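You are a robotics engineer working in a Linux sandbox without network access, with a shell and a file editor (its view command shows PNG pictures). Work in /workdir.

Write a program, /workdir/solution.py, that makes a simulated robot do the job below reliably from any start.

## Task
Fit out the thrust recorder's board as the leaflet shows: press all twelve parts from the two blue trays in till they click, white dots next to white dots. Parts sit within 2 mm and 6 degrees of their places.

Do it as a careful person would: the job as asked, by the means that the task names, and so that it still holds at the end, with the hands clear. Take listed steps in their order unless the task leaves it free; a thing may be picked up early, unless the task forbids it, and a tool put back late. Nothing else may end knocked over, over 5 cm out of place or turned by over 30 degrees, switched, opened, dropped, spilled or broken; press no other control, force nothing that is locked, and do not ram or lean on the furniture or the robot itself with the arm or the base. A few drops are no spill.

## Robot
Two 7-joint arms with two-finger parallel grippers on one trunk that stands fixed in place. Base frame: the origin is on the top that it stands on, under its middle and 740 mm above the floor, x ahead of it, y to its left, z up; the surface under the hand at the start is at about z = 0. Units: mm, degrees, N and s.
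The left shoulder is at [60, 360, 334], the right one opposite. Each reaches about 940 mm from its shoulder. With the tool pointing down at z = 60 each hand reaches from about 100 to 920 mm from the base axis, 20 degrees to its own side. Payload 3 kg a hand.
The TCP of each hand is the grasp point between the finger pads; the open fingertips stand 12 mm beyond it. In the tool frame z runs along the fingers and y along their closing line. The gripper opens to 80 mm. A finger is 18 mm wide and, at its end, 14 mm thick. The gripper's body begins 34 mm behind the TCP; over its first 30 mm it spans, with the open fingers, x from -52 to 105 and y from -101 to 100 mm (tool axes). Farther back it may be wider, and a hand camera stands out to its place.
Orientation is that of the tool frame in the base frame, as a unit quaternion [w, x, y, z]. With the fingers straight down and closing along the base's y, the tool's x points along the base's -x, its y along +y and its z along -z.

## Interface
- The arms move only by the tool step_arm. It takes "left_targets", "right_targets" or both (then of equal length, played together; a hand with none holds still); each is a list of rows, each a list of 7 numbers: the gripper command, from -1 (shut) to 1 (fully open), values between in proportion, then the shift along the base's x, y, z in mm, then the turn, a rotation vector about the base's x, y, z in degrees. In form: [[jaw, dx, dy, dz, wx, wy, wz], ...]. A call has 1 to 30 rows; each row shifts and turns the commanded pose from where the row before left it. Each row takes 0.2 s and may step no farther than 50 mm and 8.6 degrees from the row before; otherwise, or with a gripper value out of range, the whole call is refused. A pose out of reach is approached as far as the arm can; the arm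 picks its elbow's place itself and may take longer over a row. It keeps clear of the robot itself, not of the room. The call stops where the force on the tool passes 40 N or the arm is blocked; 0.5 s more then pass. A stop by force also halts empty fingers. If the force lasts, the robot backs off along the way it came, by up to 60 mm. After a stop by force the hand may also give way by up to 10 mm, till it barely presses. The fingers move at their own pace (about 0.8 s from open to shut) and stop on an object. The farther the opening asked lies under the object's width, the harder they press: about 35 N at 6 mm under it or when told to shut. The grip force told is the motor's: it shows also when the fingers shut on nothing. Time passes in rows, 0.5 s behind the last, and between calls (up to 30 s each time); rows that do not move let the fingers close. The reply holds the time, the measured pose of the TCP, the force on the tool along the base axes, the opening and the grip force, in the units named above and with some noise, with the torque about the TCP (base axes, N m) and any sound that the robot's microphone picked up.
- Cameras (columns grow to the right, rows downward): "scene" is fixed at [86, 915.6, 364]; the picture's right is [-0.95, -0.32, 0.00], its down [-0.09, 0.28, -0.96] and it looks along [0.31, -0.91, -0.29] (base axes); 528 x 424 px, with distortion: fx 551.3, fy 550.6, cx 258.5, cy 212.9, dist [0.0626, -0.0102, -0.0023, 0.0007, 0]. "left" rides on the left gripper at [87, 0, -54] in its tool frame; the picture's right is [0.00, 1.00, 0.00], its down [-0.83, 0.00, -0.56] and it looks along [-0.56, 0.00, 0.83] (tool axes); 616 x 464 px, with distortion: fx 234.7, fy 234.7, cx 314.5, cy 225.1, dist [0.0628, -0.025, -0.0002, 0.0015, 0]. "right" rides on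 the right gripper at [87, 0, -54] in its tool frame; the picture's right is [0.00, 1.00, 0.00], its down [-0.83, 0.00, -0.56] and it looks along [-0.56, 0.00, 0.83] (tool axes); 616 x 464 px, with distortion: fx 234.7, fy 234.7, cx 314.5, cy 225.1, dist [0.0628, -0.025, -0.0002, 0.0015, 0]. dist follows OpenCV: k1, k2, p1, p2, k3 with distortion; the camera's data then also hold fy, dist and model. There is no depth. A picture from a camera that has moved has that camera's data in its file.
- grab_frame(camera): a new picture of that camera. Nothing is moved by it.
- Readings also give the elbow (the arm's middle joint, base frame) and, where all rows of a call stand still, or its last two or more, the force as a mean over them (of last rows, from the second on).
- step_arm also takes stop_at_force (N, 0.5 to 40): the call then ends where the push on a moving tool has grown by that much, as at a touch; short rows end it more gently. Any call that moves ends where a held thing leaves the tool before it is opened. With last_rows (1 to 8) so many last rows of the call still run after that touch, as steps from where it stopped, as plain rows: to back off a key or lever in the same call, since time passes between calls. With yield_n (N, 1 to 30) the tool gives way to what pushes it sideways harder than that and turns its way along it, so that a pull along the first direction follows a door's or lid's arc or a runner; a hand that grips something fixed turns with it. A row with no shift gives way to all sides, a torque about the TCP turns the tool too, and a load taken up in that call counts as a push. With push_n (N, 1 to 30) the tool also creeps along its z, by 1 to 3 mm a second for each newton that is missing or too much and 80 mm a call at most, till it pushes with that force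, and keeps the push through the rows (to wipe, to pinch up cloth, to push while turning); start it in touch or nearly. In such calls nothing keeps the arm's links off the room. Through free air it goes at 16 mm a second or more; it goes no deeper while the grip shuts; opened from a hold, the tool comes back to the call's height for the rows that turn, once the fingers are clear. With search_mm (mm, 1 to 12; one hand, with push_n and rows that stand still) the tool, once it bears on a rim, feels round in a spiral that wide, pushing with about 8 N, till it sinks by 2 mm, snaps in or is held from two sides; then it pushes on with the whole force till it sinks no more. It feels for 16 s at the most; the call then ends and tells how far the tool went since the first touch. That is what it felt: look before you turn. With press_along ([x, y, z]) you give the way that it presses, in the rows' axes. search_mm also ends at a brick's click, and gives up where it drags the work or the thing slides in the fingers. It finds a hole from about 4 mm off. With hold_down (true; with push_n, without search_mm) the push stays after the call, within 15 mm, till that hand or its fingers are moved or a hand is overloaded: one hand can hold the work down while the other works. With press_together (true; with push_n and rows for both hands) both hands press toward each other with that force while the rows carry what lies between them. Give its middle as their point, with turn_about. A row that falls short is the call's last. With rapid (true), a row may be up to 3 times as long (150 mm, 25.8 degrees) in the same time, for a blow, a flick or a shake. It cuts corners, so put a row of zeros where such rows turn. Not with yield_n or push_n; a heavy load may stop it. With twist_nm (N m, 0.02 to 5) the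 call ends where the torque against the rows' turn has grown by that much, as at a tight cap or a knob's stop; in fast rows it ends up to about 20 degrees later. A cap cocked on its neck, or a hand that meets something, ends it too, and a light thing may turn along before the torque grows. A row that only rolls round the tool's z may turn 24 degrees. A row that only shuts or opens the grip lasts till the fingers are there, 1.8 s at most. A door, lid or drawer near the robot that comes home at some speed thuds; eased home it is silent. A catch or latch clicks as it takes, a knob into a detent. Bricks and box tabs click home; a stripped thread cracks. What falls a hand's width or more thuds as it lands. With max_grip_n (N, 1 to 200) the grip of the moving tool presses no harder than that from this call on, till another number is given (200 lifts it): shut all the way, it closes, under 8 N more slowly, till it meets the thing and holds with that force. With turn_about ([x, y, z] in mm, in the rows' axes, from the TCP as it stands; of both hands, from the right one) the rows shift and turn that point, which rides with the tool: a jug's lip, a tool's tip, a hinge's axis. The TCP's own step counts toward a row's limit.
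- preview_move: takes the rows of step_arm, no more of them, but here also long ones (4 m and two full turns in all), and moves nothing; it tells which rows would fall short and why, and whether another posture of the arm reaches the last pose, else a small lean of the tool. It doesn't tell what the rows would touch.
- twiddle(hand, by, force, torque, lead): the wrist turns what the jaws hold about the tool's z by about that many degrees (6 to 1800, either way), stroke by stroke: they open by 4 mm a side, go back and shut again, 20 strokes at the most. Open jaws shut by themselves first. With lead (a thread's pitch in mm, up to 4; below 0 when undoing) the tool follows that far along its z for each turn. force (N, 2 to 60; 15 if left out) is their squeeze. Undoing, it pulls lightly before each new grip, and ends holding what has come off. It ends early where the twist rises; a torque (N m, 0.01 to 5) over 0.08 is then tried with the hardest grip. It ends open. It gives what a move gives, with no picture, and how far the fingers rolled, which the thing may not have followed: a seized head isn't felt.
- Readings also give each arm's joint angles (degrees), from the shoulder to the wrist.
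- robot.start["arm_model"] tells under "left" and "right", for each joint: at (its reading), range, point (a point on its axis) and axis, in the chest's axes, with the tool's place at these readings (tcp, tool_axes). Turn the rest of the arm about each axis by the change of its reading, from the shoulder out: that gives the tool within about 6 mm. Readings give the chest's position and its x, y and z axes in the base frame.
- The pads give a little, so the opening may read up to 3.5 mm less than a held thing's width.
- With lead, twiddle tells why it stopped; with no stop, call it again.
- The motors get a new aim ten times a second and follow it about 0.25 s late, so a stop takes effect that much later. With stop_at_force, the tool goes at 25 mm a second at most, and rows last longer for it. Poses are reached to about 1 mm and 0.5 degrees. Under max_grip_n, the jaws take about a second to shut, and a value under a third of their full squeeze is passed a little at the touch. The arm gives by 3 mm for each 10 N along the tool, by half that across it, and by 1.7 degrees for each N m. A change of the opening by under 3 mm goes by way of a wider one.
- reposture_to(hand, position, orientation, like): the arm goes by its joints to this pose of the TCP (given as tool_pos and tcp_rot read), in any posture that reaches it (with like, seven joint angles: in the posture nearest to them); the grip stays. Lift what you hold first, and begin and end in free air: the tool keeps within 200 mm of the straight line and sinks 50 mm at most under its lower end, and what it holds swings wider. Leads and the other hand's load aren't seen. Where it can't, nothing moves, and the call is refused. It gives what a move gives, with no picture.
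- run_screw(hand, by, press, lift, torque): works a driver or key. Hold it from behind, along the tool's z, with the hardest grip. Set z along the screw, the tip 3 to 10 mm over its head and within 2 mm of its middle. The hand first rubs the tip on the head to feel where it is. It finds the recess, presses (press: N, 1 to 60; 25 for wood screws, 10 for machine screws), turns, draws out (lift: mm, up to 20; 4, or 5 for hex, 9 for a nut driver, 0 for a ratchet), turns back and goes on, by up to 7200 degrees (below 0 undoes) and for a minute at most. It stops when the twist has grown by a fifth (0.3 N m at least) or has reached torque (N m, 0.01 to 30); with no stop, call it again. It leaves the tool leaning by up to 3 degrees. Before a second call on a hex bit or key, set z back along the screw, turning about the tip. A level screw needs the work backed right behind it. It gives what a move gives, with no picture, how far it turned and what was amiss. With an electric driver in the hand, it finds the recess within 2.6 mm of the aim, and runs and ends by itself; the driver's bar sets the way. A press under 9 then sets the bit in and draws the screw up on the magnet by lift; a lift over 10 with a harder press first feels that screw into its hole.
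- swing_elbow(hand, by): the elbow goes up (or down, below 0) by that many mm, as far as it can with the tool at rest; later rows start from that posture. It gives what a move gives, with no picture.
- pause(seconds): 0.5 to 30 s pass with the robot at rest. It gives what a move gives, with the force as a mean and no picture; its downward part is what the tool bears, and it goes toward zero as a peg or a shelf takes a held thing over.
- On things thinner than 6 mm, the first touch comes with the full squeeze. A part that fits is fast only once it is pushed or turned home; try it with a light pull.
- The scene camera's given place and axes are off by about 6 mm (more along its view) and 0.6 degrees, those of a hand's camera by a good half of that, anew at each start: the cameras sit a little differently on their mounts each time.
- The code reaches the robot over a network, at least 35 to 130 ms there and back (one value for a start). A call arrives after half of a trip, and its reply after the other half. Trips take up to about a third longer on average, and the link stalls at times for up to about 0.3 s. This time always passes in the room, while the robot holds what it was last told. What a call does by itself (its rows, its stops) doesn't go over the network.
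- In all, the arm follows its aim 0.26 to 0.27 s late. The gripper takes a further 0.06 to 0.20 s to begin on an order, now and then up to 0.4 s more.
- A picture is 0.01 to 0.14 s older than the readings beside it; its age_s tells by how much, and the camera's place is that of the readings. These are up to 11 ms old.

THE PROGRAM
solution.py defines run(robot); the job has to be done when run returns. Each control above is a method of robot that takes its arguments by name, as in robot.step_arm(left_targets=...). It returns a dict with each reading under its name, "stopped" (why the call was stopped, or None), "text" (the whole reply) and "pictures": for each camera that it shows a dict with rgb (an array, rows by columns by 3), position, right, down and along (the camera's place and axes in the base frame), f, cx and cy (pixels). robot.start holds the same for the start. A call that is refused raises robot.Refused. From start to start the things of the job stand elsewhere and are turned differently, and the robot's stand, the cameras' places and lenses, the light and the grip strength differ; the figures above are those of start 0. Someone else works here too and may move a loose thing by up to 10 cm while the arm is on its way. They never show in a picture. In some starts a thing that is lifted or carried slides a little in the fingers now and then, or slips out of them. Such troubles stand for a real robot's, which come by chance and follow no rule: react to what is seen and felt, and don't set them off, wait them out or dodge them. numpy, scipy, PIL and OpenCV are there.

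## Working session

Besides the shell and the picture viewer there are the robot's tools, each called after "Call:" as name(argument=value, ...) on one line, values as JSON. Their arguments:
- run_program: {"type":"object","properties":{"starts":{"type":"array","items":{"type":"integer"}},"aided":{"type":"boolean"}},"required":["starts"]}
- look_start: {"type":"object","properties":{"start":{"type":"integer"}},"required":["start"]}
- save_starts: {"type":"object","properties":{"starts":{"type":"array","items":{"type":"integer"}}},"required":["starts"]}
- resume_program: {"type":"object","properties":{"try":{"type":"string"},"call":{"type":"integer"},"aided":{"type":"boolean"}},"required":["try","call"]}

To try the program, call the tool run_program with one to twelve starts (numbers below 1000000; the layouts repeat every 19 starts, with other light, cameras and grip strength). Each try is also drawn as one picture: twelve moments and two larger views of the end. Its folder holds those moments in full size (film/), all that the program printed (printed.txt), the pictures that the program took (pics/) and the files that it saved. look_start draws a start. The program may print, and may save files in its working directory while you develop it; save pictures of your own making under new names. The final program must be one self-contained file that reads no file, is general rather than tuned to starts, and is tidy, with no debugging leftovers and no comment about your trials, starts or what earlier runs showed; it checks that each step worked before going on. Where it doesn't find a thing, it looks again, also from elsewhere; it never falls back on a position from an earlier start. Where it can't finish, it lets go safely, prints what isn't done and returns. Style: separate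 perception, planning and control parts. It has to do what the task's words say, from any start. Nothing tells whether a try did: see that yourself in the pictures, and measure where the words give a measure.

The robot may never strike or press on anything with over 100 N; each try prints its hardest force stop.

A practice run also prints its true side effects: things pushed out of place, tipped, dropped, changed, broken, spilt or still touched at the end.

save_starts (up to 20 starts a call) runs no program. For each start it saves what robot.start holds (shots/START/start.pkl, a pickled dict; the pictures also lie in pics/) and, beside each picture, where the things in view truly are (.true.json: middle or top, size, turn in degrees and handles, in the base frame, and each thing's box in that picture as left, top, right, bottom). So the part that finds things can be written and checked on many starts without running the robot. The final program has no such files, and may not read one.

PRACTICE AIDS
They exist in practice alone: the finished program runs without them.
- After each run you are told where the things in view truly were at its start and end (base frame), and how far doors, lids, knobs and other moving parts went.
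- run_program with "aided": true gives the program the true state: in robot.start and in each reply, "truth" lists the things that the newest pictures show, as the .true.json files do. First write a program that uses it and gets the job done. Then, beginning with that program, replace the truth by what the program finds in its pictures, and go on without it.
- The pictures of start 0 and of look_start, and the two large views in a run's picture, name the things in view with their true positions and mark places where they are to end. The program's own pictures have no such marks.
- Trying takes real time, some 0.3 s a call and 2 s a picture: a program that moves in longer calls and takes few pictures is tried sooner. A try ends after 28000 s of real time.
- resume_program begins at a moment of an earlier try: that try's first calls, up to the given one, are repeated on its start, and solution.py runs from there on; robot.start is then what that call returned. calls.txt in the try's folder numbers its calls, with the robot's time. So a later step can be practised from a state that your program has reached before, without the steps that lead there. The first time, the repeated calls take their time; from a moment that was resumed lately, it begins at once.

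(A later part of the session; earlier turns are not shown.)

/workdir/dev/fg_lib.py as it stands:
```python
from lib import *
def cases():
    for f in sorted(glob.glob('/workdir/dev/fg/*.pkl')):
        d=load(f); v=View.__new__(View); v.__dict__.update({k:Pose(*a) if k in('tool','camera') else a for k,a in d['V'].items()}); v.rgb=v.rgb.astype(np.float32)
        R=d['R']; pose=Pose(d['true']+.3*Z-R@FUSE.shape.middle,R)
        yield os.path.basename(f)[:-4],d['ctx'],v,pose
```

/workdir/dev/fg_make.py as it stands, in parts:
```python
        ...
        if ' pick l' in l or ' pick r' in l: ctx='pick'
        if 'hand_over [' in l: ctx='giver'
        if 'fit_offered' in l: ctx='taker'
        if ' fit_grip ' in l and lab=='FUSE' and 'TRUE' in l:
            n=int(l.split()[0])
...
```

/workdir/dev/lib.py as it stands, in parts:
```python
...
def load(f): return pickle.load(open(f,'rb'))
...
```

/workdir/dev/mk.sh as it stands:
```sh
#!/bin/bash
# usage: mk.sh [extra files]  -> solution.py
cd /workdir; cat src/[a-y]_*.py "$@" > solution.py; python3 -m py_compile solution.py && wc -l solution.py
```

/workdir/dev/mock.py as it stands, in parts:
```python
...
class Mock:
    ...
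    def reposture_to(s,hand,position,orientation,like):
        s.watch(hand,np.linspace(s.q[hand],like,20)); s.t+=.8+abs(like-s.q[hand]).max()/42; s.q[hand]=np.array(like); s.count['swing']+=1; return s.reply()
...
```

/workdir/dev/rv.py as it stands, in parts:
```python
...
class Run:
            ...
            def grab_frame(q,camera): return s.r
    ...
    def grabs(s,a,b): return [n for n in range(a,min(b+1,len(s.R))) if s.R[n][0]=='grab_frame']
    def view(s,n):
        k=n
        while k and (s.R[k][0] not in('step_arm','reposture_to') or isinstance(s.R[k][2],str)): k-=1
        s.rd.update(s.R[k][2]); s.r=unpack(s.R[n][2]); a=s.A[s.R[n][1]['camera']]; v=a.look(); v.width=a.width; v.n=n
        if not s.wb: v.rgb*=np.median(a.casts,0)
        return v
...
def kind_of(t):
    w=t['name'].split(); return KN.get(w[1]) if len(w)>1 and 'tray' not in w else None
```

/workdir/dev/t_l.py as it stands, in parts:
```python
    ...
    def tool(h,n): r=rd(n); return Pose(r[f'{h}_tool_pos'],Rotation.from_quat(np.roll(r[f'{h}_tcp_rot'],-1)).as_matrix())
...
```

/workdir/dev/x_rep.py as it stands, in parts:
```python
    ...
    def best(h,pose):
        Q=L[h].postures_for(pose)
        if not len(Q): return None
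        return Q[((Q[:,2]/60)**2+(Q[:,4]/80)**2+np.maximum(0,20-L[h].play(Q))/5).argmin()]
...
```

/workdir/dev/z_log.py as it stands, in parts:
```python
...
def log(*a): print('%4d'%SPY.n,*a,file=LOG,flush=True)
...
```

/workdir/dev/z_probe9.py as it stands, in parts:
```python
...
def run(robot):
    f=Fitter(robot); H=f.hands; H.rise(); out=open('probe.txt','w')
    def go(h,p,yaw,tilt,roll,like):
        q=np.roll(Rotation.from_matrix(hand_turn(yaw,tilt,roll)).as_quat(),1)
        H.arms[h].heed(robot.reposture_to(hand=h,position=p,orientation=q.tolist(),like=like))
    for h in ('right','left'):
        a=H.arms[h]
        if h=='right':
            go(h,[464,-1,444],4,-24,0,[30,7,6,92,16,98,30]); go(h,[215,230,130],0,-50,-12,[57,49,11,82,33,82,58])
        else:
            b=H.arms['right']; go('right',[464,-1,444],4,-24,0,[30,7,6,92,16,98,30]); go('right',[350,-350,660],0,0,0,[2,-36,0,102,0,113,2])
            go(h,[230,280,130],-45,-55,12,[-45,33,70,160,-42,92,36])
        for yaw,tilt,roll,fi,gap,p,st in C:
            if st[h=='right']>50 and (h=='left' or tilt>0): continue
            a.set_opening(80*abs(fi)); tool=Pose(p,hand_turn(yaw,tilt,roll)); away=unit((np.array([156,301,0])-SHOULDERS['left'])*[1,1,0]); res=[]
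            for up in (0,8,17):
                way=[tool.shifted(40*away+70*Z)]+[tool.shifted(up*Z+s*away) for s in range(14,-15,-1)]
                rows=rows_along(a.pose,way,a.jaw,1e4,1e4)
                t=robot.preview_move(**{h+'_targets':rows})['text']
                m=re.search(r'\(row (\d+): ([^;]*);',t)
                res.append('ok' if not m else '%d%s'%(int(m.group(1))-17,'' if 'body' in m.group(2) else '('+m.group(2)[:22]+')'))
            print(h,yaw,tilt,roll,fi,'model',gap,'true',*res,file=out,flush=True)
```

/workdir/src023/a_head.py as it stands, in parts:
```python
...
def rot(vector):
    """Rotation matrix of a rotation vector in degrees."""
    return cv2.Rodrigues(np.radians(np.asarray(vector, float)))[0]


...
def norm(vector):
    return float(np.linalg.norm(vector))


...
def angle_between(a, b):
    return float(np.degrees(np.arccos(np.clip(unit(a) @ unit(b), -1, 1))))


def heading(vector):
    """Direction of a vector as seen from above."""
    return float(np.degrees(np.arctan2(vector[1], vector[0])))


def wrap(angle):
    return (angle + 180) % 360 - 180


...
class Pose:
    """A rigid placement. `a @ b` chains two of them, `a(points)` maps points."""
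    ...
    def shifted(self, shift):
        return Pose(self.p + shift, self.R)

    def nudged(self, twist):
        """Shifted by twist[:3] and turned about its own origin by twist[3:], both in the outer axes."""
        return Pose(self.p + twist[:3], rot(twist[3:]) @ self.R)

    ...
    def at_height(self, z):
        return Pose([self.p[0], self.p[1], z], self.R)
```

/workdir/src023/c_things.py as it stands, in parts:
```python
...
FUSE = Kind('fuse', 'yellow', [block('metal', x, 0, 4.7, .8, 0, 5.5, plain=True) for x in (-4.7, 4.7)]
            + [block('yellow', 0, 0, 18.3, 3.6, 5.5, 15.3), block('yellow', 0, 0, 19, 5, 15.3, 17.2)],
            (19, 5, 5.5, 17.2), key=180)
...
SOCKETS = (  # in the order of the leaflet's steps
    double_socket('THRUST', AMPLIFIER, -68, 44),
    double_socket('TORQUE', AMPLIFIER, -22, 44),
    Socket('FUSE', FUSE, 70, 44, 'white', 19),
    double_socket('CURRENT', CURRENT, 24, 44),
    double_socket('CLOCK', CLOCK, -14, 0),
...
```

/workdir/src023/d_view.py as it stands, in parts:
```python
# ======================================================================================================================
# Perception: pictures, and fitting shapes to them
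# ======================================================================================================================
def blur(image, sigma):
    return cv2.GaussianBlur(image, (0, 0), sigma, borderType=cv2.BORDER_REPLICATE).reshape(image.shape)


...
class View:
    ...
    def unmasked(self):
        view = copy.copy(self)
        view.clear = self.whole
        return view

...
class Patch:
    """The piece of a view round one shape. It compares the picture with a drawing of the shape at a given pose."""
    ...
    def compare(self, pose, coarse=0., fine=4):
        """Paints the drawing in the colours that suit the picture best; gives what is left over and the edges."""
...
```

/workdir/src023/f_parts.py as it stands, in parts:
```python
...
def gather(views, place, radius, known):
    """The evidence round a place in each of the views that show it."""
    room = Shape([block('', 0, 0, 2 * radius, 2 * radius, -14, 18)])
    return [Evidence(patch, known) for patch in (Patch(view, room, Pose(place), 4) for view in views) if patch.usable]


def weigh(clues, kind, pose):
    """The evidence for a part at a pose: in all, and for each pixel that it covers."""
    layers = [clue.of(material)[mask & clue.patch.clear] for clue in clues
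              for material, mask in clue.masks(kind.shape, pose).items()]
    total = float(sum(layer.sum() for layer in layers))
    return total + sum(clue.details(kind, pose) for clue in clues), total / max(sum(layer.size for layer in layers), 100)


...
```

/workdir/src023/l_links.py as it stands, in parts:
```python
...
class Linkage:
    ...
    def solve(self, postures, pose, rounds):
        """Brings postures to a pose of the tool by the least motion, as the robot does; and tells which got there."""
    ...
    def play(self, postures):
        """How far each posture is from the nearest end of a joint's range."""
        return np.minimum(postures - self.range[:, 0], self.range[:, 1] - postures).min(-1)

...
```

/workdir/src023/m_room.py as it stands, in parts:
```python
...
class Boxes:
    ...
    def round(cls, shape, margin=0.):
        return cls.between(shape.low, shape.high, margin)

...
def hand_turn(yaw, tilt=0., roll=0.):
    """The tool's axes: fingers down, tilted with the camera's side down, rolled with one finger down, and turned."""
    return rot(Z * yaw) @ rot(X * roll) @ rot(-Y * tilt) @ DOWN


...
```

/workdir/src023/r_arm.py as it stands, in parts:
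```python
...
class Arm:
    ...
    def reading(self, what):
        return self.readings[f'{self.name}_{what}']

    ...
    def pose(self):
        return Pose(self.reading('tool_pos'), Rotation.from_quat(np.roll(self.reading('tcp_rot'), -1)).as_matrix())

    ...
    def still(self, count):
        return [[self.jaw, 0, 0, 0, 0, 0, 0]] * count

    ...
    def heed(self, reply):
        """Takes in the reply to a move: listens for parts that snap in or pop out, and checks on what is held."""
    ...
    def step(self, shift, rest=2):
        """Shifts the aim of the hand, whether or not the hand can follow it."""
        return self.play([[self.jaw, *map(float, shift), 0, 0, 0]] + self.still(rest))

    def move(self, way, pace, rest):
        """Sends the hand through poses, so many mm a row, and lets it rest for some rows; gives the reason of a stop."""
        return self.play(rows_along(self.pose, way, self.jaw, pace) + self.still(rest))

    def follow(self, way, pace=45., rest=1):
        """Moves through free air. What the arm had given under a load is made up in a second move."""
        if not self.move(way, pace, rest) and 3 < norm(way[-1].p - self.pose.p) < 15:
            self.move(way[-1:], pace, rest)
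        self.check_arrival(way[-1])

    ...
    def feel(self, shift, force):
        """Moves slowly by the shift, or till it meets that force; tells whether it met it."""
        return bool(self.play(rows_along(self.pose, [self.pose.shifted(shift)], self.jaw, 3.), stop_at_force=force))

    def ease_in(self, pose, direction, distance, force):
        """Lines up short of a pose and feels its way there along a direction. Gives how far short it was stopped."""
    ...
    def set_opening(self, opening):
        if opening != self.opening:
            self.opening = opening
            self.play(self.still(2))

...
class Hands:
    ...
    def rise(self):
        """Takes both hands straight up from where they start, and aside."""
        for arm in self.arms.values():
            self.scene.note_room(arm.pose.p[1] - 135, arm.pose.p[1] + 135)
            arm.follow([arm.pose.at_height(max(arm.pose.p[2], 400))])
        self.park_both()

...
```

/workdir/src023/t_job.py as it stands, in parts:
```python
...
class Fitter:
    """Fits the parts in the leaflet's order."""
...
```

View /workdir/dev/v.png

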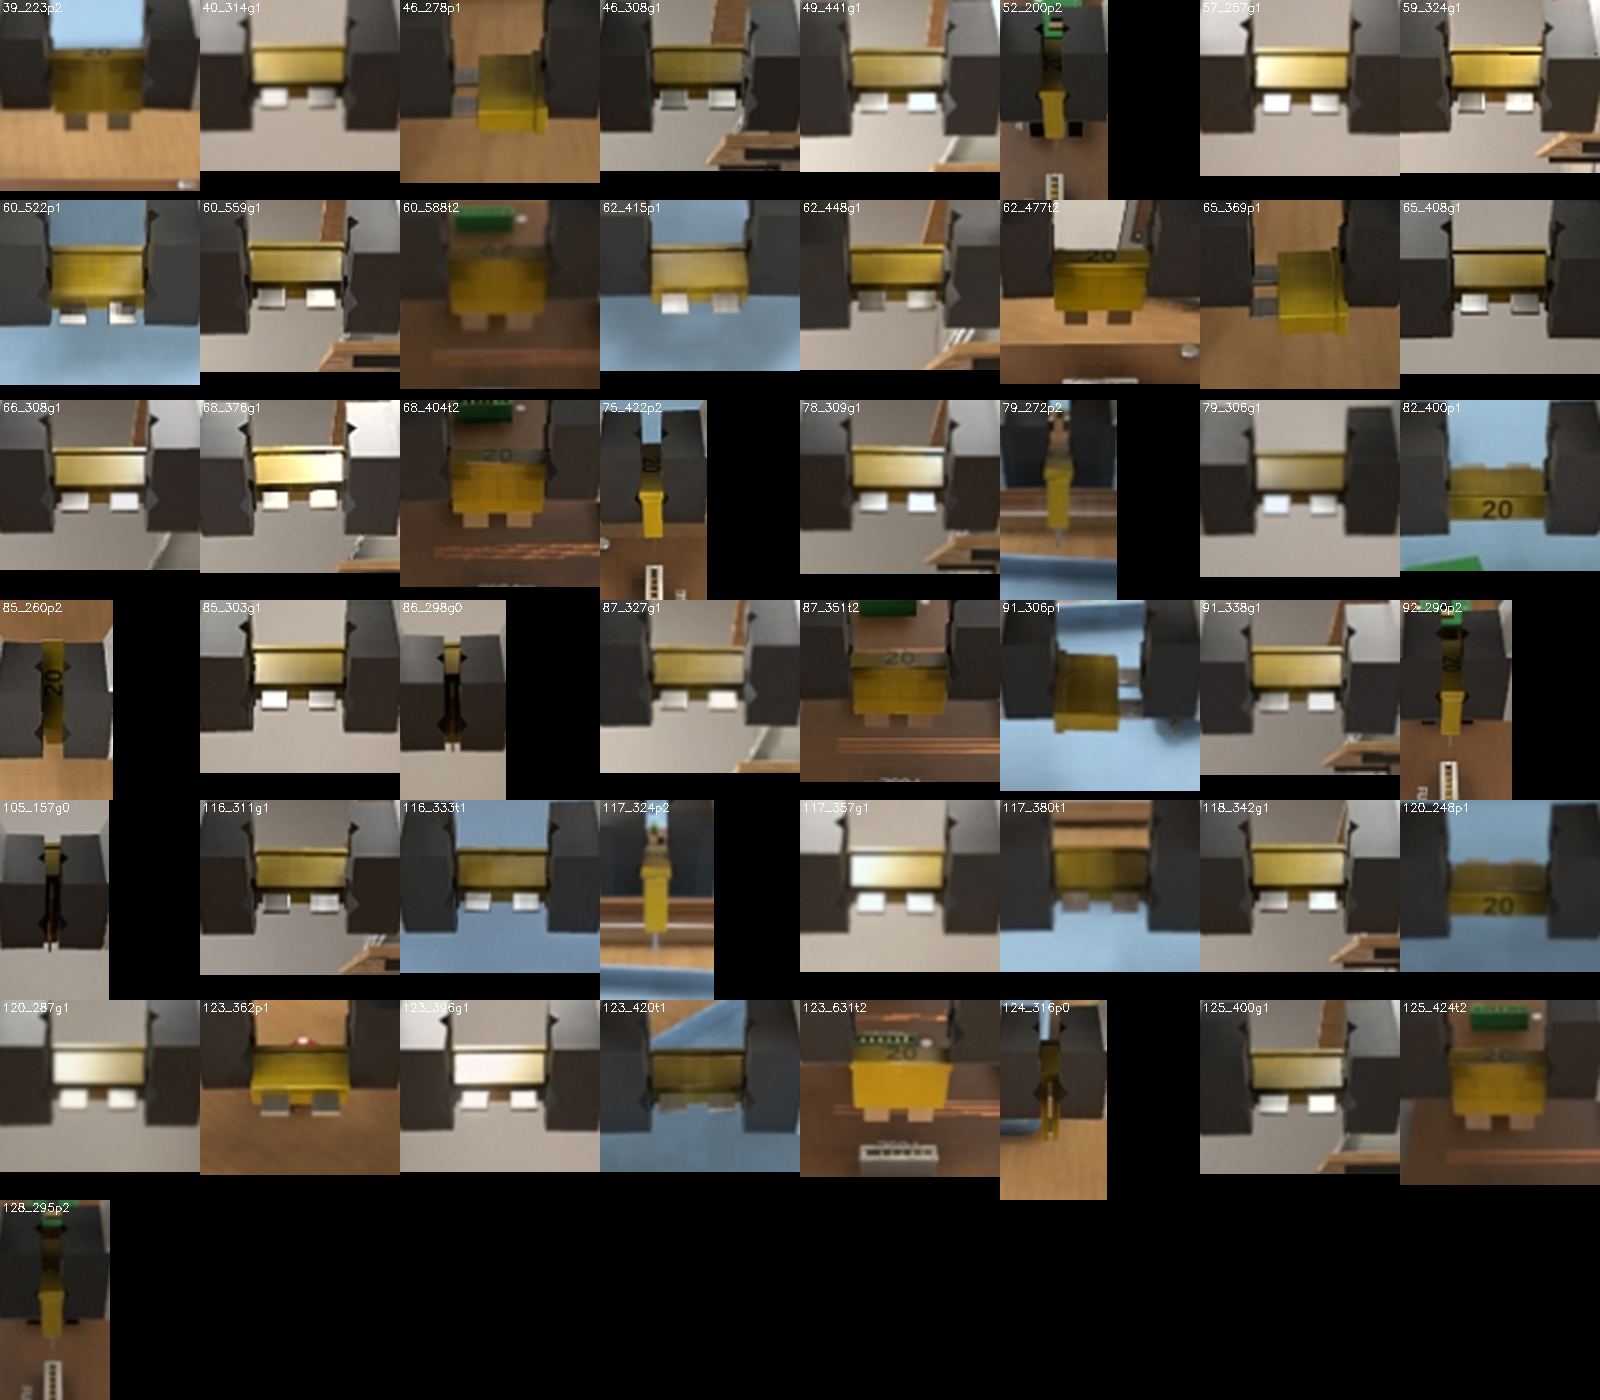

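```bash
cd /workdir/dev; export OMP_NUM_THREADS=1; cat > fg_1.py <<'E'
from fg_lib import *
out=[]
S=np.arange(-9,9.1,.5)
def feats(patch,pose):
    cover = blur(patch.cover(pose, 3)[1], patch.SOFTNESS)
    inside = cover.sum(2) > .9
    weights, own = cover[inside], np.log(patch.image[inside] + .1)
    colours = np.linalg.solve(weights.T @ weights + .05 * np.eye(weights.shape[1]), weights.T @ own + .05 * own.mean(0))
    f=lambda r:float(np.log1p((r**2).sum(1)/.1**2).mean())
    c=patch.compare(pose,0.,3); used,rest,(du,dv)=c
    g=np.log(patch.image+.1); iv,iu=np.gradient(g,axis=(0,1))
    # edge strength across the model's edges
    cv_,cu=np.gradient(cover,axis=(0,1)); w=np.hypot(cu,cv_)
    k=w.argmax(2)[...,None]; w=np.take_along_axis(w,k,2)[...,0]; nu=np.take_along_axis(cu,k,2)/(w[...,None]+1e-6); nv=np.take_along_axis(cv_,k,2)/(w[...,None]+1e-6)
    e=np.linalg.norm(iu*nu+iv*nv,axis=2)
    sm=blur(g,.7); yel=(sm[...,0]+sm[...,1])/2-sm[...,2]-1.5*abs(sm[...,0]-sm[...,1]-.1)
    return f(own-weights@colours),f(own-own.mean(0)),float((np.log1p(e/.03)*w).sum()/w.sum()),float((np.minimum(e,.15)*w).sum()/w.sum()/.1)
for name,ctx,v,p in cases():
    up=-v.tool.R[:,2] if ctx!='pick' else Z
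    side=p.R.T@up; k=abs(side).argmax(); up=p.R[:,k]*np.sign(side[k])
    for wn,way in (('up',up),('side',np.cross(v.tool.R[:,1],up))):
        patch=Patch(v,FUSE.shape,p,40); clue=gather([v],p(FUSE.shape.middle),FUSE.radius+9,())[0]
        F=[(*feats(patch,p.shifted(s*way)),weigh([clue],FUSE,p.shifted(s*way))[1]) for s in S]
        out.append((name,ctx,k,wn,np.array(F)))
pickle.dump(out,open('fg1.pkl','wb'))
E
time python3 fg_1.py; cat > fg_2.py <<'E'
from lib import *
D=load('fg1.pkl'); S=np.arange(-9,9.1,.5)
R=[]
for w in itertools.product((1,),(0,.3,.6,.9),(0,1,2,4),(0,),(0,.2,.4,.8)):
    E=collections.defaultdict(list)
    for name,ctx,k,wn,F in D:
        for off in (0,3,-3):
            c=F@(np.array(w)*[1,-1,-1,-1,-1])+.02*abs(S-off)+1e3*(abs(S-off)>6); E[ctx,int(k),wn].append(S[c.argmin()])
    A=np.concatenate(list(E.values()))
    R.append(((abs(A)>2.2).sum(),np.sqrt(np.mean(A**2)).round(2),w,' '.join('%s%d%s:%.1f/%.0f'%(k[0][0],k[1],k[2][0],np.sqrt(np.mean(np.square(v))),np.abs(v).max()) for k,v in sorted(E.items()))))
for r in sorted(R)[:12]+[r for r in R if r[2][1:] in((0,0,0,0),(.6,0,0,0),(.6,0,0,.4),(0,2,0,0))]: print(*r)
E
python3 fg_2.py
```

```text
9 0.89 (1, 0, 2, 0, 0.8) g0s:1.0/1 g0u:0.8/1 g1s:0.6/1 g1u:0.4/1 p0s:1.8/2 p0u:0.9/2 p1s:0.6/2 p1u:0.5/1 p2s:1.5/9 p2u:1.3/8 t1s:0.3/0 t1u:0.2/0 t2s:0.6/1 t2u:0.5/1
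9 0.92 (1, 0, 4, 0, 0.8) g0s:1.4/2 g0u:0.8/1 g1s:0.6/1 g1u:0.4/1 p0s:1.7/2 p0u:0.9/2 p1s:0.6/2 p1u:0.5/1 p2s:1.5/9 p2u:1.5/9 t1s:0.4/0 t1u:0.2/0 t2s:0.6/1 t2u:0.5/1
9 0.92 (1, 0.3, 4, 0, 0.8) g0s:1.4/2 g0u:0.8/1 g1s:0.6/1 g1u:0.4/1 p0s:1.7/2 p0u:0.9/2 p1s:0.6/2 p1u:0.5/1 p2s:1.5/9 p2u:1.5/9 t1s:0.4/0 t1u:0.2/0 t2s:0.6/1 t2u:0.5/1
9 0.92 (1, 0.6, 4, 0, 0.8) g0s:1.4/2 g0u:0.9/1 g1s:0.6/1 g1u:0.4/1 p0s:1.7/2 p0u:1.0/2 p1s:0.6/2 p1u:0.5/1 p2s:1.5/9 p2u:1.5/9 t1s:0.4/0 t1u:0.2/0 t2s:0.6/1 t2u:0.4/1
9 0.99 (1, 0.9, 4, 0, 0.8) g0s:1.4/2 g0u:1.0/1 g1s:0.6/1 g1u:0.4/1 p0s:3.3/9 p0u:1.0/2 p1s:0.6/2 p1u:0.5/1 p2s:1.5/9 p2u:1.5/9 t1s:0.3/0 t1u:0.2/0 t2s:0.6/1 t2u:0.4/1
10 0.89 (1, 0, 2, 0, 0.4) g0s:1.0/1 g0u:0.8/1 g1s:0.6/1 g1u:0.4/1 p0s:1.8/2 p0u:0.9/2 p1s:0.6/2 p1u:0.5/1 p2s:1.6/9 p2u:1.2/7 t1s:0.4/0 t1u:0.2/0 t2s:0.6/1 t2u:0.5/1
10 0.89 (1, 0.3, 2, 0, 0.4) g0s:1.1/2 g0u:0.8/1 g1s:0.6/1 g1u:0.4/1 p0s:1.7/2 p0u:0.9/2 p1s:0.6/2 p1u:0.5/1 p2s:1.6/9 p2u:1.2/8 t1s:0.4/0 t1u:0.2/0 t2s:0.6/1 t2u:0.5/1
10 0.9 (1, 0, 1, 0, 0.4) g0s:1.0/1 g0u:0.8/1 g1s:0.6/2 g1u:0.4/1 p0s:1.8/2 p0u:0.9/2 p1s:0.6/2 p1u:0.5/1 p2s:1.6/9 p2u:1.2/7 t1s:0.4/0 t1u:0.2/0 t2s:0.6/1 t2u:0.5/1
10 0.9 (1, 0.3, 1, 0, 0.8) g0s:1.0/1 g0u:0.8/1 g1s:0.5/1 g1u:0.4/1 p0s:1.8/2 p0u:0.9/2 p1s:0.6/2 p1u:0.5/1 p2s:1.6/9 p2u:1.2/8 t1s:0.3/0 t1u:0.2/0 t2s:0.6/1 t2u:0.5/1
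10 0.91 (1, 0.3, 2, 0, 0.8) g0s:1.1/2 g0u:0.8/1 g1s:0.5/1 g1u:0.4/1 p0s:1.7/2 p0u:0.9/2 p1s:0.6/2 p1u:0.5/1 p2s:1.6/9 p2u:1.3/8 t1s:0.3/0 t1u:0.2/0 t2s:0.6/1 t2u:0.5/1
10 0.92 (1, 0.6, 1, 0, 0.8) g0s:1.1/2 g0u:0.8/1 g1s:0.5/1 g1u:0.4/1 p0s:1.7/2 p0u:0.9/2 p1s:0.6/2 p1u:0.5/1 p2s:1.6/9 p2u:1.3/8 t1s:0.3/0 t1u:0.2/0 t2s:0.6/1 t2u:0.5/1
10 0.95 (1, 0.6, 2, 0, 0.8) g0s:1.3/2 g0u:0.8/1 g1s:0.5/1 g1u:0.5/1 p0s:1.7/2 p0u:0.9/2 p1s:0.6/2 p1u:0.5/1 p2s:1.6/9 p2u:1.5/9 t1s:0.3/0 t1u:0.2/0 t2s:0.6/1 t2u:0.5/1
99 3.3 (1, 0, 0, 0, 0) g0s:1.0/1 g0u:0.5/0 g1s:3.2/9 g1u:7.1/9 p0s:3.4/9 p0u:3.0/6 p1s:3.0/9 p1u:3.8/9 p2s:1.7/6 p2u:1.4/9 t1s:0.4/0 t1u:3.0/9 t2s:0.6/2 t2u:0.5/1
17 1.18 (1, 0, 2, 0, 0) g0s:1.0/1 g0u:0.8/1 g1s:0.7/2 g1u:0.4/1 p0s:3.4/9 p0u:3.0/6 p1s:0.7/2 p1u:1.5/7 p2s:1.7/9 p2u:1.6/9 t1s:0.4/0 t1u:0.2/0 t2s:0.6/1 t2u:0.5/1
96 2.57 (1, 0.6, 0, 0, 0) g0s:0.9/1 g0u:0.5/0 g1s:0.7/2 g1u:2.8/9 p0s:4.6/9 p0u:5.9/9 p1s:4.5/9 p1u:4.3/8 p2s:2.2/9 p2u:2.2/9 t1s:4.5/7 t1u:4.8/8 t2s:0.5/1 t2u:0.5/1
23 1.34 (1, 0.6, 0, 0, 0.4) g0s:1.0/1 g0u:0.5/0 g1s:0.7/2 g1u:0.5/1 p0s:3.5/9 p0u:3.0/6 p1s:2.8/9 p1u:2.6/7 p2s:1.7/9 p2u:1.3/8 t1s:0.4/1 t1u:0.3/0 t2s:0.6/1 t2u:0.5/2
real	2m4.352s
user	2m3.664s
sys	0m0.307s
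```

```bash
cd /workdir/dev; export OMP_NUM_THREADS=1; cat > ag_make.py <<'E'
from rv import *
LAB={s.label:s.kind for s in SOCKETS}
AX=[Rotation.create_group('O')[i].as_matrix() for i in range(24)]
S=np.arange(-9,9.1,.5); out=[]
def feats(patch,pose):
    cover = blur(patch.cover(pose, 3)[1], patch.SOFTNESS)
    inside = cover.sum(2) > .9
    weights, own = cover[inside], np.log(patch.image[inside] + .1)
    colours = np.linalg.solve(weights.T @ weights + .05 * np.eye(weights.shape[1]), weights.T @ own + .05 * own.mean(0))
    f=lambda r:float(np.log1p((r**2).sum(1)/.1**2).mean())
    g=np.log(patch.image+.1); iv,iu=np.gradient(g,axis=(0,1))
    cv_,cu=np.gradient(cover,axis=(0,1)); w=np.hypot(cu,cv_)
    k=w.argmax(2)[...,None]; w=np.take_along_axis(w,k,2)[...,0]; nu=np.take_along_axis(cu,k,2)/(w[...,None]+1e-6); nv=np.take_along_axis(cv_,k,2)/(w[...,None]+1e-6)
    e=np.linalg.norm(iu*nu+iv*nv,axis=2)
    return f(own-weights@colours),0,float((np.log1p(e/.03)*w).sum()/w.sum()),0
for f in sorted(glob.glob('/workdir/runs/02*/log.txt'))[::-1]:
    d=os.path.dirname(f); name=os.path.basename(d)
    L=[re.sub(r'\s+',' ',l).replace('[ ','[').strip() for l in open(f)]; cases=[]; lab=''; ctx=''
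    for l in L:
        if '=====' in l: lab=l.split()[2]
        if ' pick l' in l or ' pick r' in l: ctx='pick'
        if 'hand_over [' in l: ctx='giver'
        if 'fit_offered' in l: ctx='taker'
        if ' fit_grip ' in l and lab in LAB and lab!='FUSE' and 'TRUE' in l and not any(c[:2]==(ctx,LAB[lab]) for c in cases) and sum(o[1:3]==(ctx,LAB[lab].name) for o in out)<28: cases.append((ctx,LAB[lab],int(l.split()[0])))
    if not cases: continue
    try: r=Run(d)
    except Exception as e: print(name,'fail',e); continue
    for ctx,kind,n in cases:
        g=r.grabs(n-3,n)[-1]; v=r.view(g).unmasked()
        T=[t for t in r.truth(g,g) if kind_of(t) is kind and norm(t['centre']-v.tool.p)<30]
        if not T: continue
        t=T[0]; c=np.array(t['centre']); best=[]
        clues=gather([v],c,kind.radius+9,())
        for A in AX:
            for tl in (0,12,-12,22,-22,33,-33,45,-45,56,-56) if ctx=='pick' else (0,):
                R=v.tool.R@rot(Y*tl)@A
                if kind.is_round and t['tilt']<10: R=R@rot(Z*wrap(t['yaw']-heading(R[:,0])))
                mis=abs(angle_between(R[:,2],Z)-t['tilt'])+(abs(wrap(heading(R[:,0])-t['yaw'])) if abs(R[2,0])<.9 else 0)
                if mis<8 and (ctx!='pick' or abs(R[2]).max()>.99): best.append((weigh(clues,kind,Pose(c-R@kind.shape.middle,R))[0],R,tl))
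        if not best: continue
        s,R,tl=max(best,key=first); p=Pose(c+.4*Z-R@kind.shape.middle,R)
        up=-v.tool.R[:,2] if ctx!='pick' else Z
        side=p.R.T@up; k=abs(side).argmax(); up=p.R[:,k]*np.sign(side[k]); patch=Patch(v,kind.shape,p,40)
        for wn,way in (('up',up),('side',np.cross(v.tool.R[:,1],up))):
            out.append((name+'_%d'%n,ctx,kind.name,wn,np.array([(*feats(patch,p.shifted(s*way)),weigh(clues,kind,p.shifted(s*way))[1]) for s in S])))
    pickle.dump(out,open('ag1.pkl','wb')); print(name,len(out),flush=True)
E
(python3 ag_make.py > ag.log 2>&1 &)
cat > z_probe4.py <<'E'

def run(robot):
    f=Fitter(robot); H=f.hands; H.rise(); out=open('probe.txt','w'); a=H.arms['right']
    def say(*x): print(*x,file=out,flush=True)
    def go(p,yaw,tilt,like):
        q=np.roll(Rotation.from_matrix(hand_turn(yaw,tilt,0)).as_quat(),1)
        a.heed(robot.reposture_to(hand='right',position=p,orientation=q.tolist(),like=like))
    def truth(w):
        T=robot.grab_frame(camera='right')['truth']; return [(t['centre'],t['yaw'],t['tilt']) for t in T if w in t['name'] and t['centre'][1]>50]
    def weigh_():
        a.play(a.still(4)); return a.reading('mean force'),a.reading('torque')
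    go([464,-1,444],4,-24,[30,7,6,92,16,98,30]); go([296,266,120],-225,0,[69,42,4,93,-5,45,-52])
    a.set_opening(31)
    mode=int(robot.start['pictures']['right']['f']*1000)%3; say('mode',mode)
    for z,turn in ([(24.6,0),(24.6,-90),(22.,0)],[(22.,0),(24.6,0),(23.3,0)],[(24.6,-90),(23.3,0),(22.,-90)])[mode]:
        c,yaw,tilt=truth('clock')[0]; say('clock',c,yaw,tilt,'tray',truth('tray'))
        tool=Pose([c[0],c[1],z+c[2]-12],hand_turn(yaw-180+turn*-1))
        a.set_opening(33); a.follow([tool.at_height(60)]); short=a.ease_in(tool,-Z,12.,5.); a.set_opening(0); a.play(a.still(2)); say('z',z,turn,'short',short,a.pose.p,'w',a.width,weigh_())
        for up in (2,2,4,8,16):
            a.step(up*Z); w=weigh_(); say('  up',a.pose.p[2],w)
        say('  tray',truth('tray'),truth('clock'))
        if w[0][2]<-.8:
            a.step(-26*Z); p=a.pose
            for n,t in (('z',Z*8),('x',p.R[:,0]*8),('y',p.R[:,1]*8)):
                a.move([p.nudged(np.r_[0,0,0,t]),p.nudged(np.r_[0,0,0,-t]),p],10,1); say('  wiggle',n,weigh_())
            a.step(10*Z); say('  then',weigh_(),truth('tray'),truth('clock'))
        a.follow([tool.shifted(8*Z)],10); a.feel(-14*Z,3.); a.set_opening(33); a.follow([a.pose.at_height(70)])
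    say('clock',truth('clock'),'tray',truth('tray'))
E
cd ..; dev/mk.sh dev/z_probe4.py
```

```text
2780 solution.py
```

Call:
run_program(starts=[137,156,175,194,213,232], aided=true)

```text
start 137: the program ran to its end; ended at 137 s after 111 calls; force stops 0; side effects: none; picture: runs/024_start137/film.png
truly, at the start (base frame, mm): recorder carrier board middle [365.0, 40.0, 18.0], turned -90.0 degrees; blue processor module middle [193.0, 234.0, 6.0], turned -140.0 degrees; green amplifier module middle [268.0, 385.0, 9.0], turned 90.0 degrees; green amplifier module middle [488.0, -297.0, 5.0], turned 93.0 degrees; red current module middle [409.0, -274.0, 10.0], turned 164.0 degrees; purple clock module middle [297.0, 264.0, 12.0], turned -40.0 degrees; teal display module middle [432.0, 220.0, 10.0], turned -65.0 degrees; orange relay middle [467.0, 128.0, 10.0], turned 34.0 degrees; black buzzer middle [380.0, 173.0, 8.0], turned 66.0 degrees; yellow fuse middle [398.0, -164.0, 6.0], turned 75.0 degrees; green terminal plug middle [389.0, -341.0, 6.0], turned -3.0 degrees; green terminal plug middle [252.0, 146.0, 6.0], turned -97.0 degrees; silver menu knob middle [223.0, -264.0, 8.0], turned 90.0 degrees; thrust recorder leaflet middle [606.0, 20.0, 133.0], turned -90.0 degrees; yellow duster middle [341.0, -544.0, 17.0]; blue parts tray middle [365.0, -215.0, 7.0], turned -90.0 degrees
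truly, at the end (base frame, mm): recorder carrier board middle [365.0, 40.0, 18.0], turned -90.0 degrees; blue processor module middle [193.0, 234.0, 6.0], turned -140.0 degrees; green amplifier module middle [257.0, 384.0, 13.0], turned 95.0 degrees; green amplifier module middle [488.0, -297.0, 5.0], turned 93.0 degrees; red current module middle [409.0, -274.0, 10.0], turned 164.0 degrees; purple clock module middle [296.0, 265.0, 13.0], turned -35.0 degrees; teal display module middle [444.0, 235.0, 10.0], turned -59.0 degrees; orange relay middle [467.0, 128.0, 10.0], turned 34.0 degrees; black buzzer middle [380.0, 173.0, 8.0], turned 66.0 degrees; green terminal plug middle [389.0, -341.0, 6.0], turned -3.0 degrees; green terminal plug middle [252.0, 146.0, 6.0], turned -97.0 degrees; silver menu knob middle [223.0, -264.0, 8.0], turned 90.0 degrees; blue module tray middle [362.0, 303.0, 7.0], turned -85.0 degrees; teal junior t-shirt middle [366.0, 600.0, 38.0]; white laundry tub middle [360.0, 610.0, 35.0], turned 0.0 degrees; thrust recorder leaflet middle [606.0, 20.0, 133.0], turned -90.0 degrees

start 156: the program ran to its end; ended at 146 s after 117 calls; force stops 0; side effects: none; picture: runs/024_start156/film.png
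truly, at the start (base frame, mm): recorder carrier board middle [365.0, 40.0, 18.0], turned -90.0 degrees; blue processor module middle [193.0, 234.0, 6.0], turned -140.0 degrees; green amplifier module middle [268.0, 385.0, 9.0], turned 90.0 degrees; green amplifier module middle [487.0, -297.0, 5.0], turned 93.0 degrees; red current module middle [408.0, -275.0, 10.0], turned 164.0 degrees; purple clock module middle [298.0, 264.0, 12.0], turned -40.0 degrees; teal display module middle [432.0, 220.0, 10.0], turned -65.0 degrees; orange relay middle [467.0, 128.0, 10.0], turned 34.0 degrees; black buzzer middle [380.0, 173.0, 8.0], turned 66.0 degrees; yellow fuse middle [398.0, -165.0, 6.0], turned 75.0 degrees; green terminal plug middle [389.0, -341.0, 6.0], turned -3.0 degrees; green terminal plug middle [253.0, 146.0, 6.0], turned -97.0 degrees; silver menu knob middle [223.0, -264.0, 8.0], turned 90.0 degrees; thrust recorder leaflet middle [606.0, 19.0, 133.0], turned -90.0 degrees; blue parts tray middle [365.0, -215.0, 7.0], turned -90.0 degrees; blue module tray middle [365.0, 295.0, 7.0], turned -90.0 degrees
truly, at the end (base frame, mm): recorder carrier board middle [365.0, 40.0, 18.0], turned -90.0 degrees; blue processor module middle [193.0, 234.0, 6.0], turned -140.0 degrees; green amplifier module middle [387.0, 391.0, 9.0], turned -120.0 degrees; green amplifier module middle [487.0, -297.0, 5.0], turned 93.0 degrees; red current module middle [408.0, -275.0, 10.0], turned 164.0 degrees; purple clock module middle [300.0, 265.0, 13.0], turned -29.0 degrees; teal display module middle [451.0, 233.0, 10.0], turned -60.0 degrees; orange relay middle [467.0, 128.0, 10.0], turned 34.0 degrees; black buzzer middle [380.0, 173.0, 8.0], turned 66.0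 degrees; yellow fuse middle [398.0, -165.0, 6.0], turned 75.0 degrees; green terminal plug middle [253.0, 146.0, 6.0], turned -97.0 degrees; blue module tray middle [360.0, 302.0, 7.0], turned -84.0 degrees; teal junior t-shirt middle [366.0, 599.0, 38.0]; white laundry tub middle [360.0, 610.0, 35.0], turned 0.0 degrees; thrust recorder leaflet middle [606.0, 19.0, 133.0], turned -90.0 degrees

start 175: the program ran to its end; ended at 142 s after 122 calls; force stops 0; side effects: none; picture: runs/024_start175/film.png
truly, at the start (base frame, mm): recorder carrier board middle [365.0, 40.0, 18.0], turned -90.0 degrees; blue processor module middle [193.0, 234.0, 6.0], turned -140.0 degrees; green amplifier module middle [268.0, 385.0, 9.0], turned 90.0 degrees; green amplifier module middle [488.0, -297.0, 5.0], turned 93.0 degrees; red current module middle [409.0, -274.0, 10.0], turned 164.0 degrees; purple clock module middle [297.0, 264.0, 12.0], turned -40.0 degrees; teal display module middle [432.0, 220.0, 10.0], turned -65.0 degrees; orange relay middle [467.0, 128.0, 10.0], turned 34.0 degrees; black buzzer middle [380.0, 173.0, 8.0], turned 66.0 degrees; yellow fuse middle [398.0, -164.0, 6.0], turned 75.0 degrees; green terminal plug middle [389.0, -341.0, 6.0], turned -3.0 degrees; green terminal plug middle [252.0, 146.0, 6.0], turned -97.0 degrees; silver menu knob middle [223.0, -264.0, 8.0], turned 90.0 degrees; thrust recorder leaflet middle [606.0, 20.0, 133.0], turned -90.0 degrees; blue parts tray middle [365.0, -215.0, 7.0], turned -90.0 degrees; yellow duster middle [341.0, -544.0, 17.0]
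truly, at the end (base frame, mm): recorder carrier board middle [365.0, 40.0, 18.0], turned -90.0 degrees; blue processor module middle [193.0, 234.0, 6.0], turned -140.0 degrees; green amplifier module middle [298.0, 341.0, 9.0], turned 98.0 degrees; green amplifier module middle [488.0, -297.0, 5.0], turned 93.0 degrees; red current module middle [409.0, -274.0, 10.0], turned 164.0 degrees; purple clock module middle [303.0, 263.0, 13.0], turned -38.0 degrees; teal display module middle [460.0, 226.0, 10.0], turned -60.0 degrees; orange relay middle [467.0, 128.0, 10.0], turned 34.0 degrees; black buzzer middle [379.0, 172.0, 8.0], turned 69.0 degrees; yellow fuse middle [398.0, -164.0, 6.0], turned 75.0 degrees; green terminal plug middle [389.0, -341.0, 6.0], turned -3.0 degrees; green terminal plug middle [252.0, 146.0, 6.0], turned -97.0 degrees; blue module tray middle [365.0, 298.0, 7.0], turned -84.0 degrees; teal junior t-shirt middle [366.0, 600.0, 38.0]; white laundry tub middle [360.0, 610.0, 35.0], turned 0.0 degrees; thrust recorder leaflet middle [606.0, 20.0, 133.0], turned -90.0 degrees

start 194: the program ran to its end; ended at 140 s after 115 calls; force stops 0; side effects: none; picture: runs/024_start194/film.png
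truly, at the start (base frame, mm): recorder carrier board middle [365.0, 40.0, 18.0], turned -90.0 degrees; blue processor module middle [193.0, 234.0, 6.0], turned -140.0 degrees; green amplifier module middle [268.0, 385.0, 9.0], turned 90.0 degrees; green amplifier module middle [487.0, -297.0, 5.0], turned 93.0 degrees; red current module middle [408.0, -275.0, 10.0], turned 164.0 degrees; purple clock module middle [298.0, 264.0, 12.0], turned -40.0 degrees; teal display module middle [432.0, 220.0, 10.0], turned -65.0 degrees; orange relay middle [467.0, 128.0, 10.0], turned 34.0 degrees; black buzzer middle [380.0, 173.0, 8.0], turned 66.0 degrees; yellow fuse middle [398.0, -165.0, 6.0], turned 75.0 degrees; green terminal plug middle [389.0, -341.0, 6.0], turned -3.0 degrees; green terminal plug middle [253.0, 146.0, 6.0], turned -97.0 degrees; silver menu knob middle [223.0, -264.0, 8.0], turned 90.0 degrees; thrust recorder leaflet middle [606.0, 19.0, 133.0], turned -90.0 degrees; blue parts tray middle [365.0, -215.0, 7.0], turned -90.0 degrees; blue module tray middle [365.0, 295.0, 7.0], turned -90.0 degrees
truly, at the end (base frame, mm): recorder carrier board middle [365.0, 40.0, 18.0], turned -90.0 degrees; blue processor module middle [193.0, 234.0, 6.0], turned -140.0 degrees; green amplifier module middle [286.0, 388.0, 9.0], turned 92.0 degrees; green amplifier module middle [487.0, -297.0, 5.0], turned 93.0 degrees; purple clock module middle [296.0, 263.0, 13.0], turned -24.0 degrees; teal display module middle [444.0, 233.0, 10.0], turned -60.0 degrees; orange relay middle [467.0, 128.0, 10.0], turned 34.0 degrees; black buzzer middle [380.0, 173.0, 8.0], turned 66.0 degrees; yellow fuse middle [398.0, -165.0, 6.0], turned 75.0 degrees; green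 terminal plug middle [253.0, 146.0, 6.0], turned -97.0 degrees; blue module tray middle [364.0, 302.0, 7.0], turned -86.0 degrees; white laundry tub middle [360.0, 610.0, 35.0], turned 0.0 degrees; thrust recorder leaflet middle [606.0, 19.0, 133.0], turned -90.0 degrees

start 213: the program ran to its end; ended at 146 s after 125 calls; force stops 0; side effects: none; picture: runs/024_start213/film.png
truly, at the start (base frame, mm): recorder carrier board middle [365.0, 40.0, 18.0], turned -90.0 degrees; blue processor module middle [193.0, 234.0, 6.0], turned -140.0 degrees; green amplifier module middle [268.0, 385.0, 9.0], turned 90.0 degrees; green amplifier module middle [487.0, -297.0, 5.0], turned 93.0 degrees; red current module middle [408.0, -275.0, 10.0], turned 164.0 degrees; purple clock module middle [298.0, 264.0, 12.0], turned -40.0 degrees; teal display module middle [432.0, 220.0, 10.0], turned -65.0 degrees; orange relay middle [467.0, 128.0, 10.0], turned 34.0 degrees; black buzzer middle [380.0, 173.0, 8.0], turned 66.0 degrees; yellow fuse middle [398.0, -165.0, 6.0], turned 75.0 degrees; green terminal plug middle [389.0, -341.0, 6.0], turned -3.0 degrees; green terminal plug middle [253.0, 146.0, 6.0], turned -97.0 degrees; silver menu knob middle [223.0, -264.0, 8.0], turned 90.0 degrees; thrust recorder leaflet middle [606.0, 19.0, 133.0], turned -90.0 degrees; yellow duster middle [341.0, -544.0, 17.0]; blue parts tray middle [365.0, -215.0, 7.0], turned -90.0 degrees
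truly, at the end (base frame, mm): recorder carrier board middle [365.0, 40.0, 18.0], turned -90.0 degrees; blue processor module middle [193.0, 234.0, 6.0], turned -140.0 degrees; green amplifier module middle [307.0, 376.0, 9.0], turned -95.0 degrees; green amplifier module middle [487.0, -297.0, 5.0], turned 93.0 degrees; red current module middle [408.0, -275.0, 10.0], turned 164.0 degrees; purple clock module middle [297.0, 266.0, 13.0], turned -36.0 degrees; teal display module middle [445.0, 235.0, 10.0], turned -56.0 degrees; orange relay middle [467.0, 128.0, 10.0], turned 34.0 degrees; black buzzer middle [380.0, 173.0, 8.0], turned 66.0 degrees; yellow fuse middle [398.0, -165.0, 6.0], turned 75.0 degrees; green terminal plug middle [389.0, -341.0, 6.0], turned -3.0 degrees; green terminal plug middle [253.0, 146.0, 6.0], turned -97.0 degrees; blue module tray middle [356.0, 302.0, 7.0], turned -84.0 degrees; teal junior t-shirt middle [366.0, 599.0, 38.0]; white laundry tub middle [360.0, 610.0, 35.0], turned 0.0 degrees; thrust recorder leaflet middle [606.0, 19.0, 133.0], turned -90.0 degrees

start 232: the program ran to its end; ended at 127 s after 111 calls; force stops 0; side effects: none; picture: runs/024_start232/film.png
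truly, at the start (base frame, mm): recorder carrier board middle [365.0, 40.0, 18.0], turned -90.0 degrees; blue processor module middle [193.0, 234.0, 6.0], turned -140.0 degrees; green amplifier module middle [268.0, 385.0, 9.0], turned 90.0 degrees; green amplifier module middle [488.0, -297.0, 5.0], turned 93.0 degrees; red current module middle [409.0, -274.0, 10.0], turned 164.0 degrees; purple clock module middle [297.0, 264.0, 12.0], turned -40.0 degrees; teal display module middle [432.0, 220.0, 10.0], turned -65.0 degrees; orange relay middle [467.0, 128.0, 10.0], turned 34.0 degrees; black buzzer middle [380.0, 173.0, 8.0], turned 66.0 degrees; yellow fuse middle [398.0, -164.0, 6.0], turned 75.0 degrees; green terminal plug middle [389.0, -341.0, 6.0], turned -3.0 degrees; green terminal plug middle [252.0, 146.0, 6.0], turned -97.0 degrees; silver menu knob middle [223.0, -264.0, 8.0], turned 90.0 degrees; thrust recorder leaflet middle [606.0, 20.0, 133.0], turned -90.0 degrees; blue parts tray middle [365.0, -215.0, 7.0], turned -90.0 degrees; yellow duster middle [341.0, -544.0, 17.0]
truly, at the end (base frame, mm): recorder carrier board middle [365.0, 40.0, 18.0], turned -90.0 degrees; blue processor module middle [193.0, 234.0, 6.0], turned -140.0 degrees; green amplifier module middle [253.0, 349.0, 13.0], turned -86.0 degrees; purple clock module middle [302.0, 265.0, 13.0], turned -39.0 degrees; teal display module middle [451.0, 226.0, 10.0], turned -60.0 degrees; orange relay middle [467.0, 128.0, 10.0], turned 34.0 degrees; black buzzer middle [380.0, 173.0, 8.0], turned 66.0 degrees; green terminal plug middle [252.0, 146.0, 6.0], turned -97.0 degrees; silver menu knob middle [223.0, -264.0, 8.0], turned 90.0 degrees; blue module tray middle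 [361.0, 301.0, 7.0], turned -85.0 degrees; teal junior t-shirt middle [366.0, 600.0, 38.0]; white laundry tub middle [360.0, 610.0, 35.0], turned 0.0 degrees; thrust recorder leaflet middle [606.0, 20.0, 133.0], turned -90.0 degrees
```

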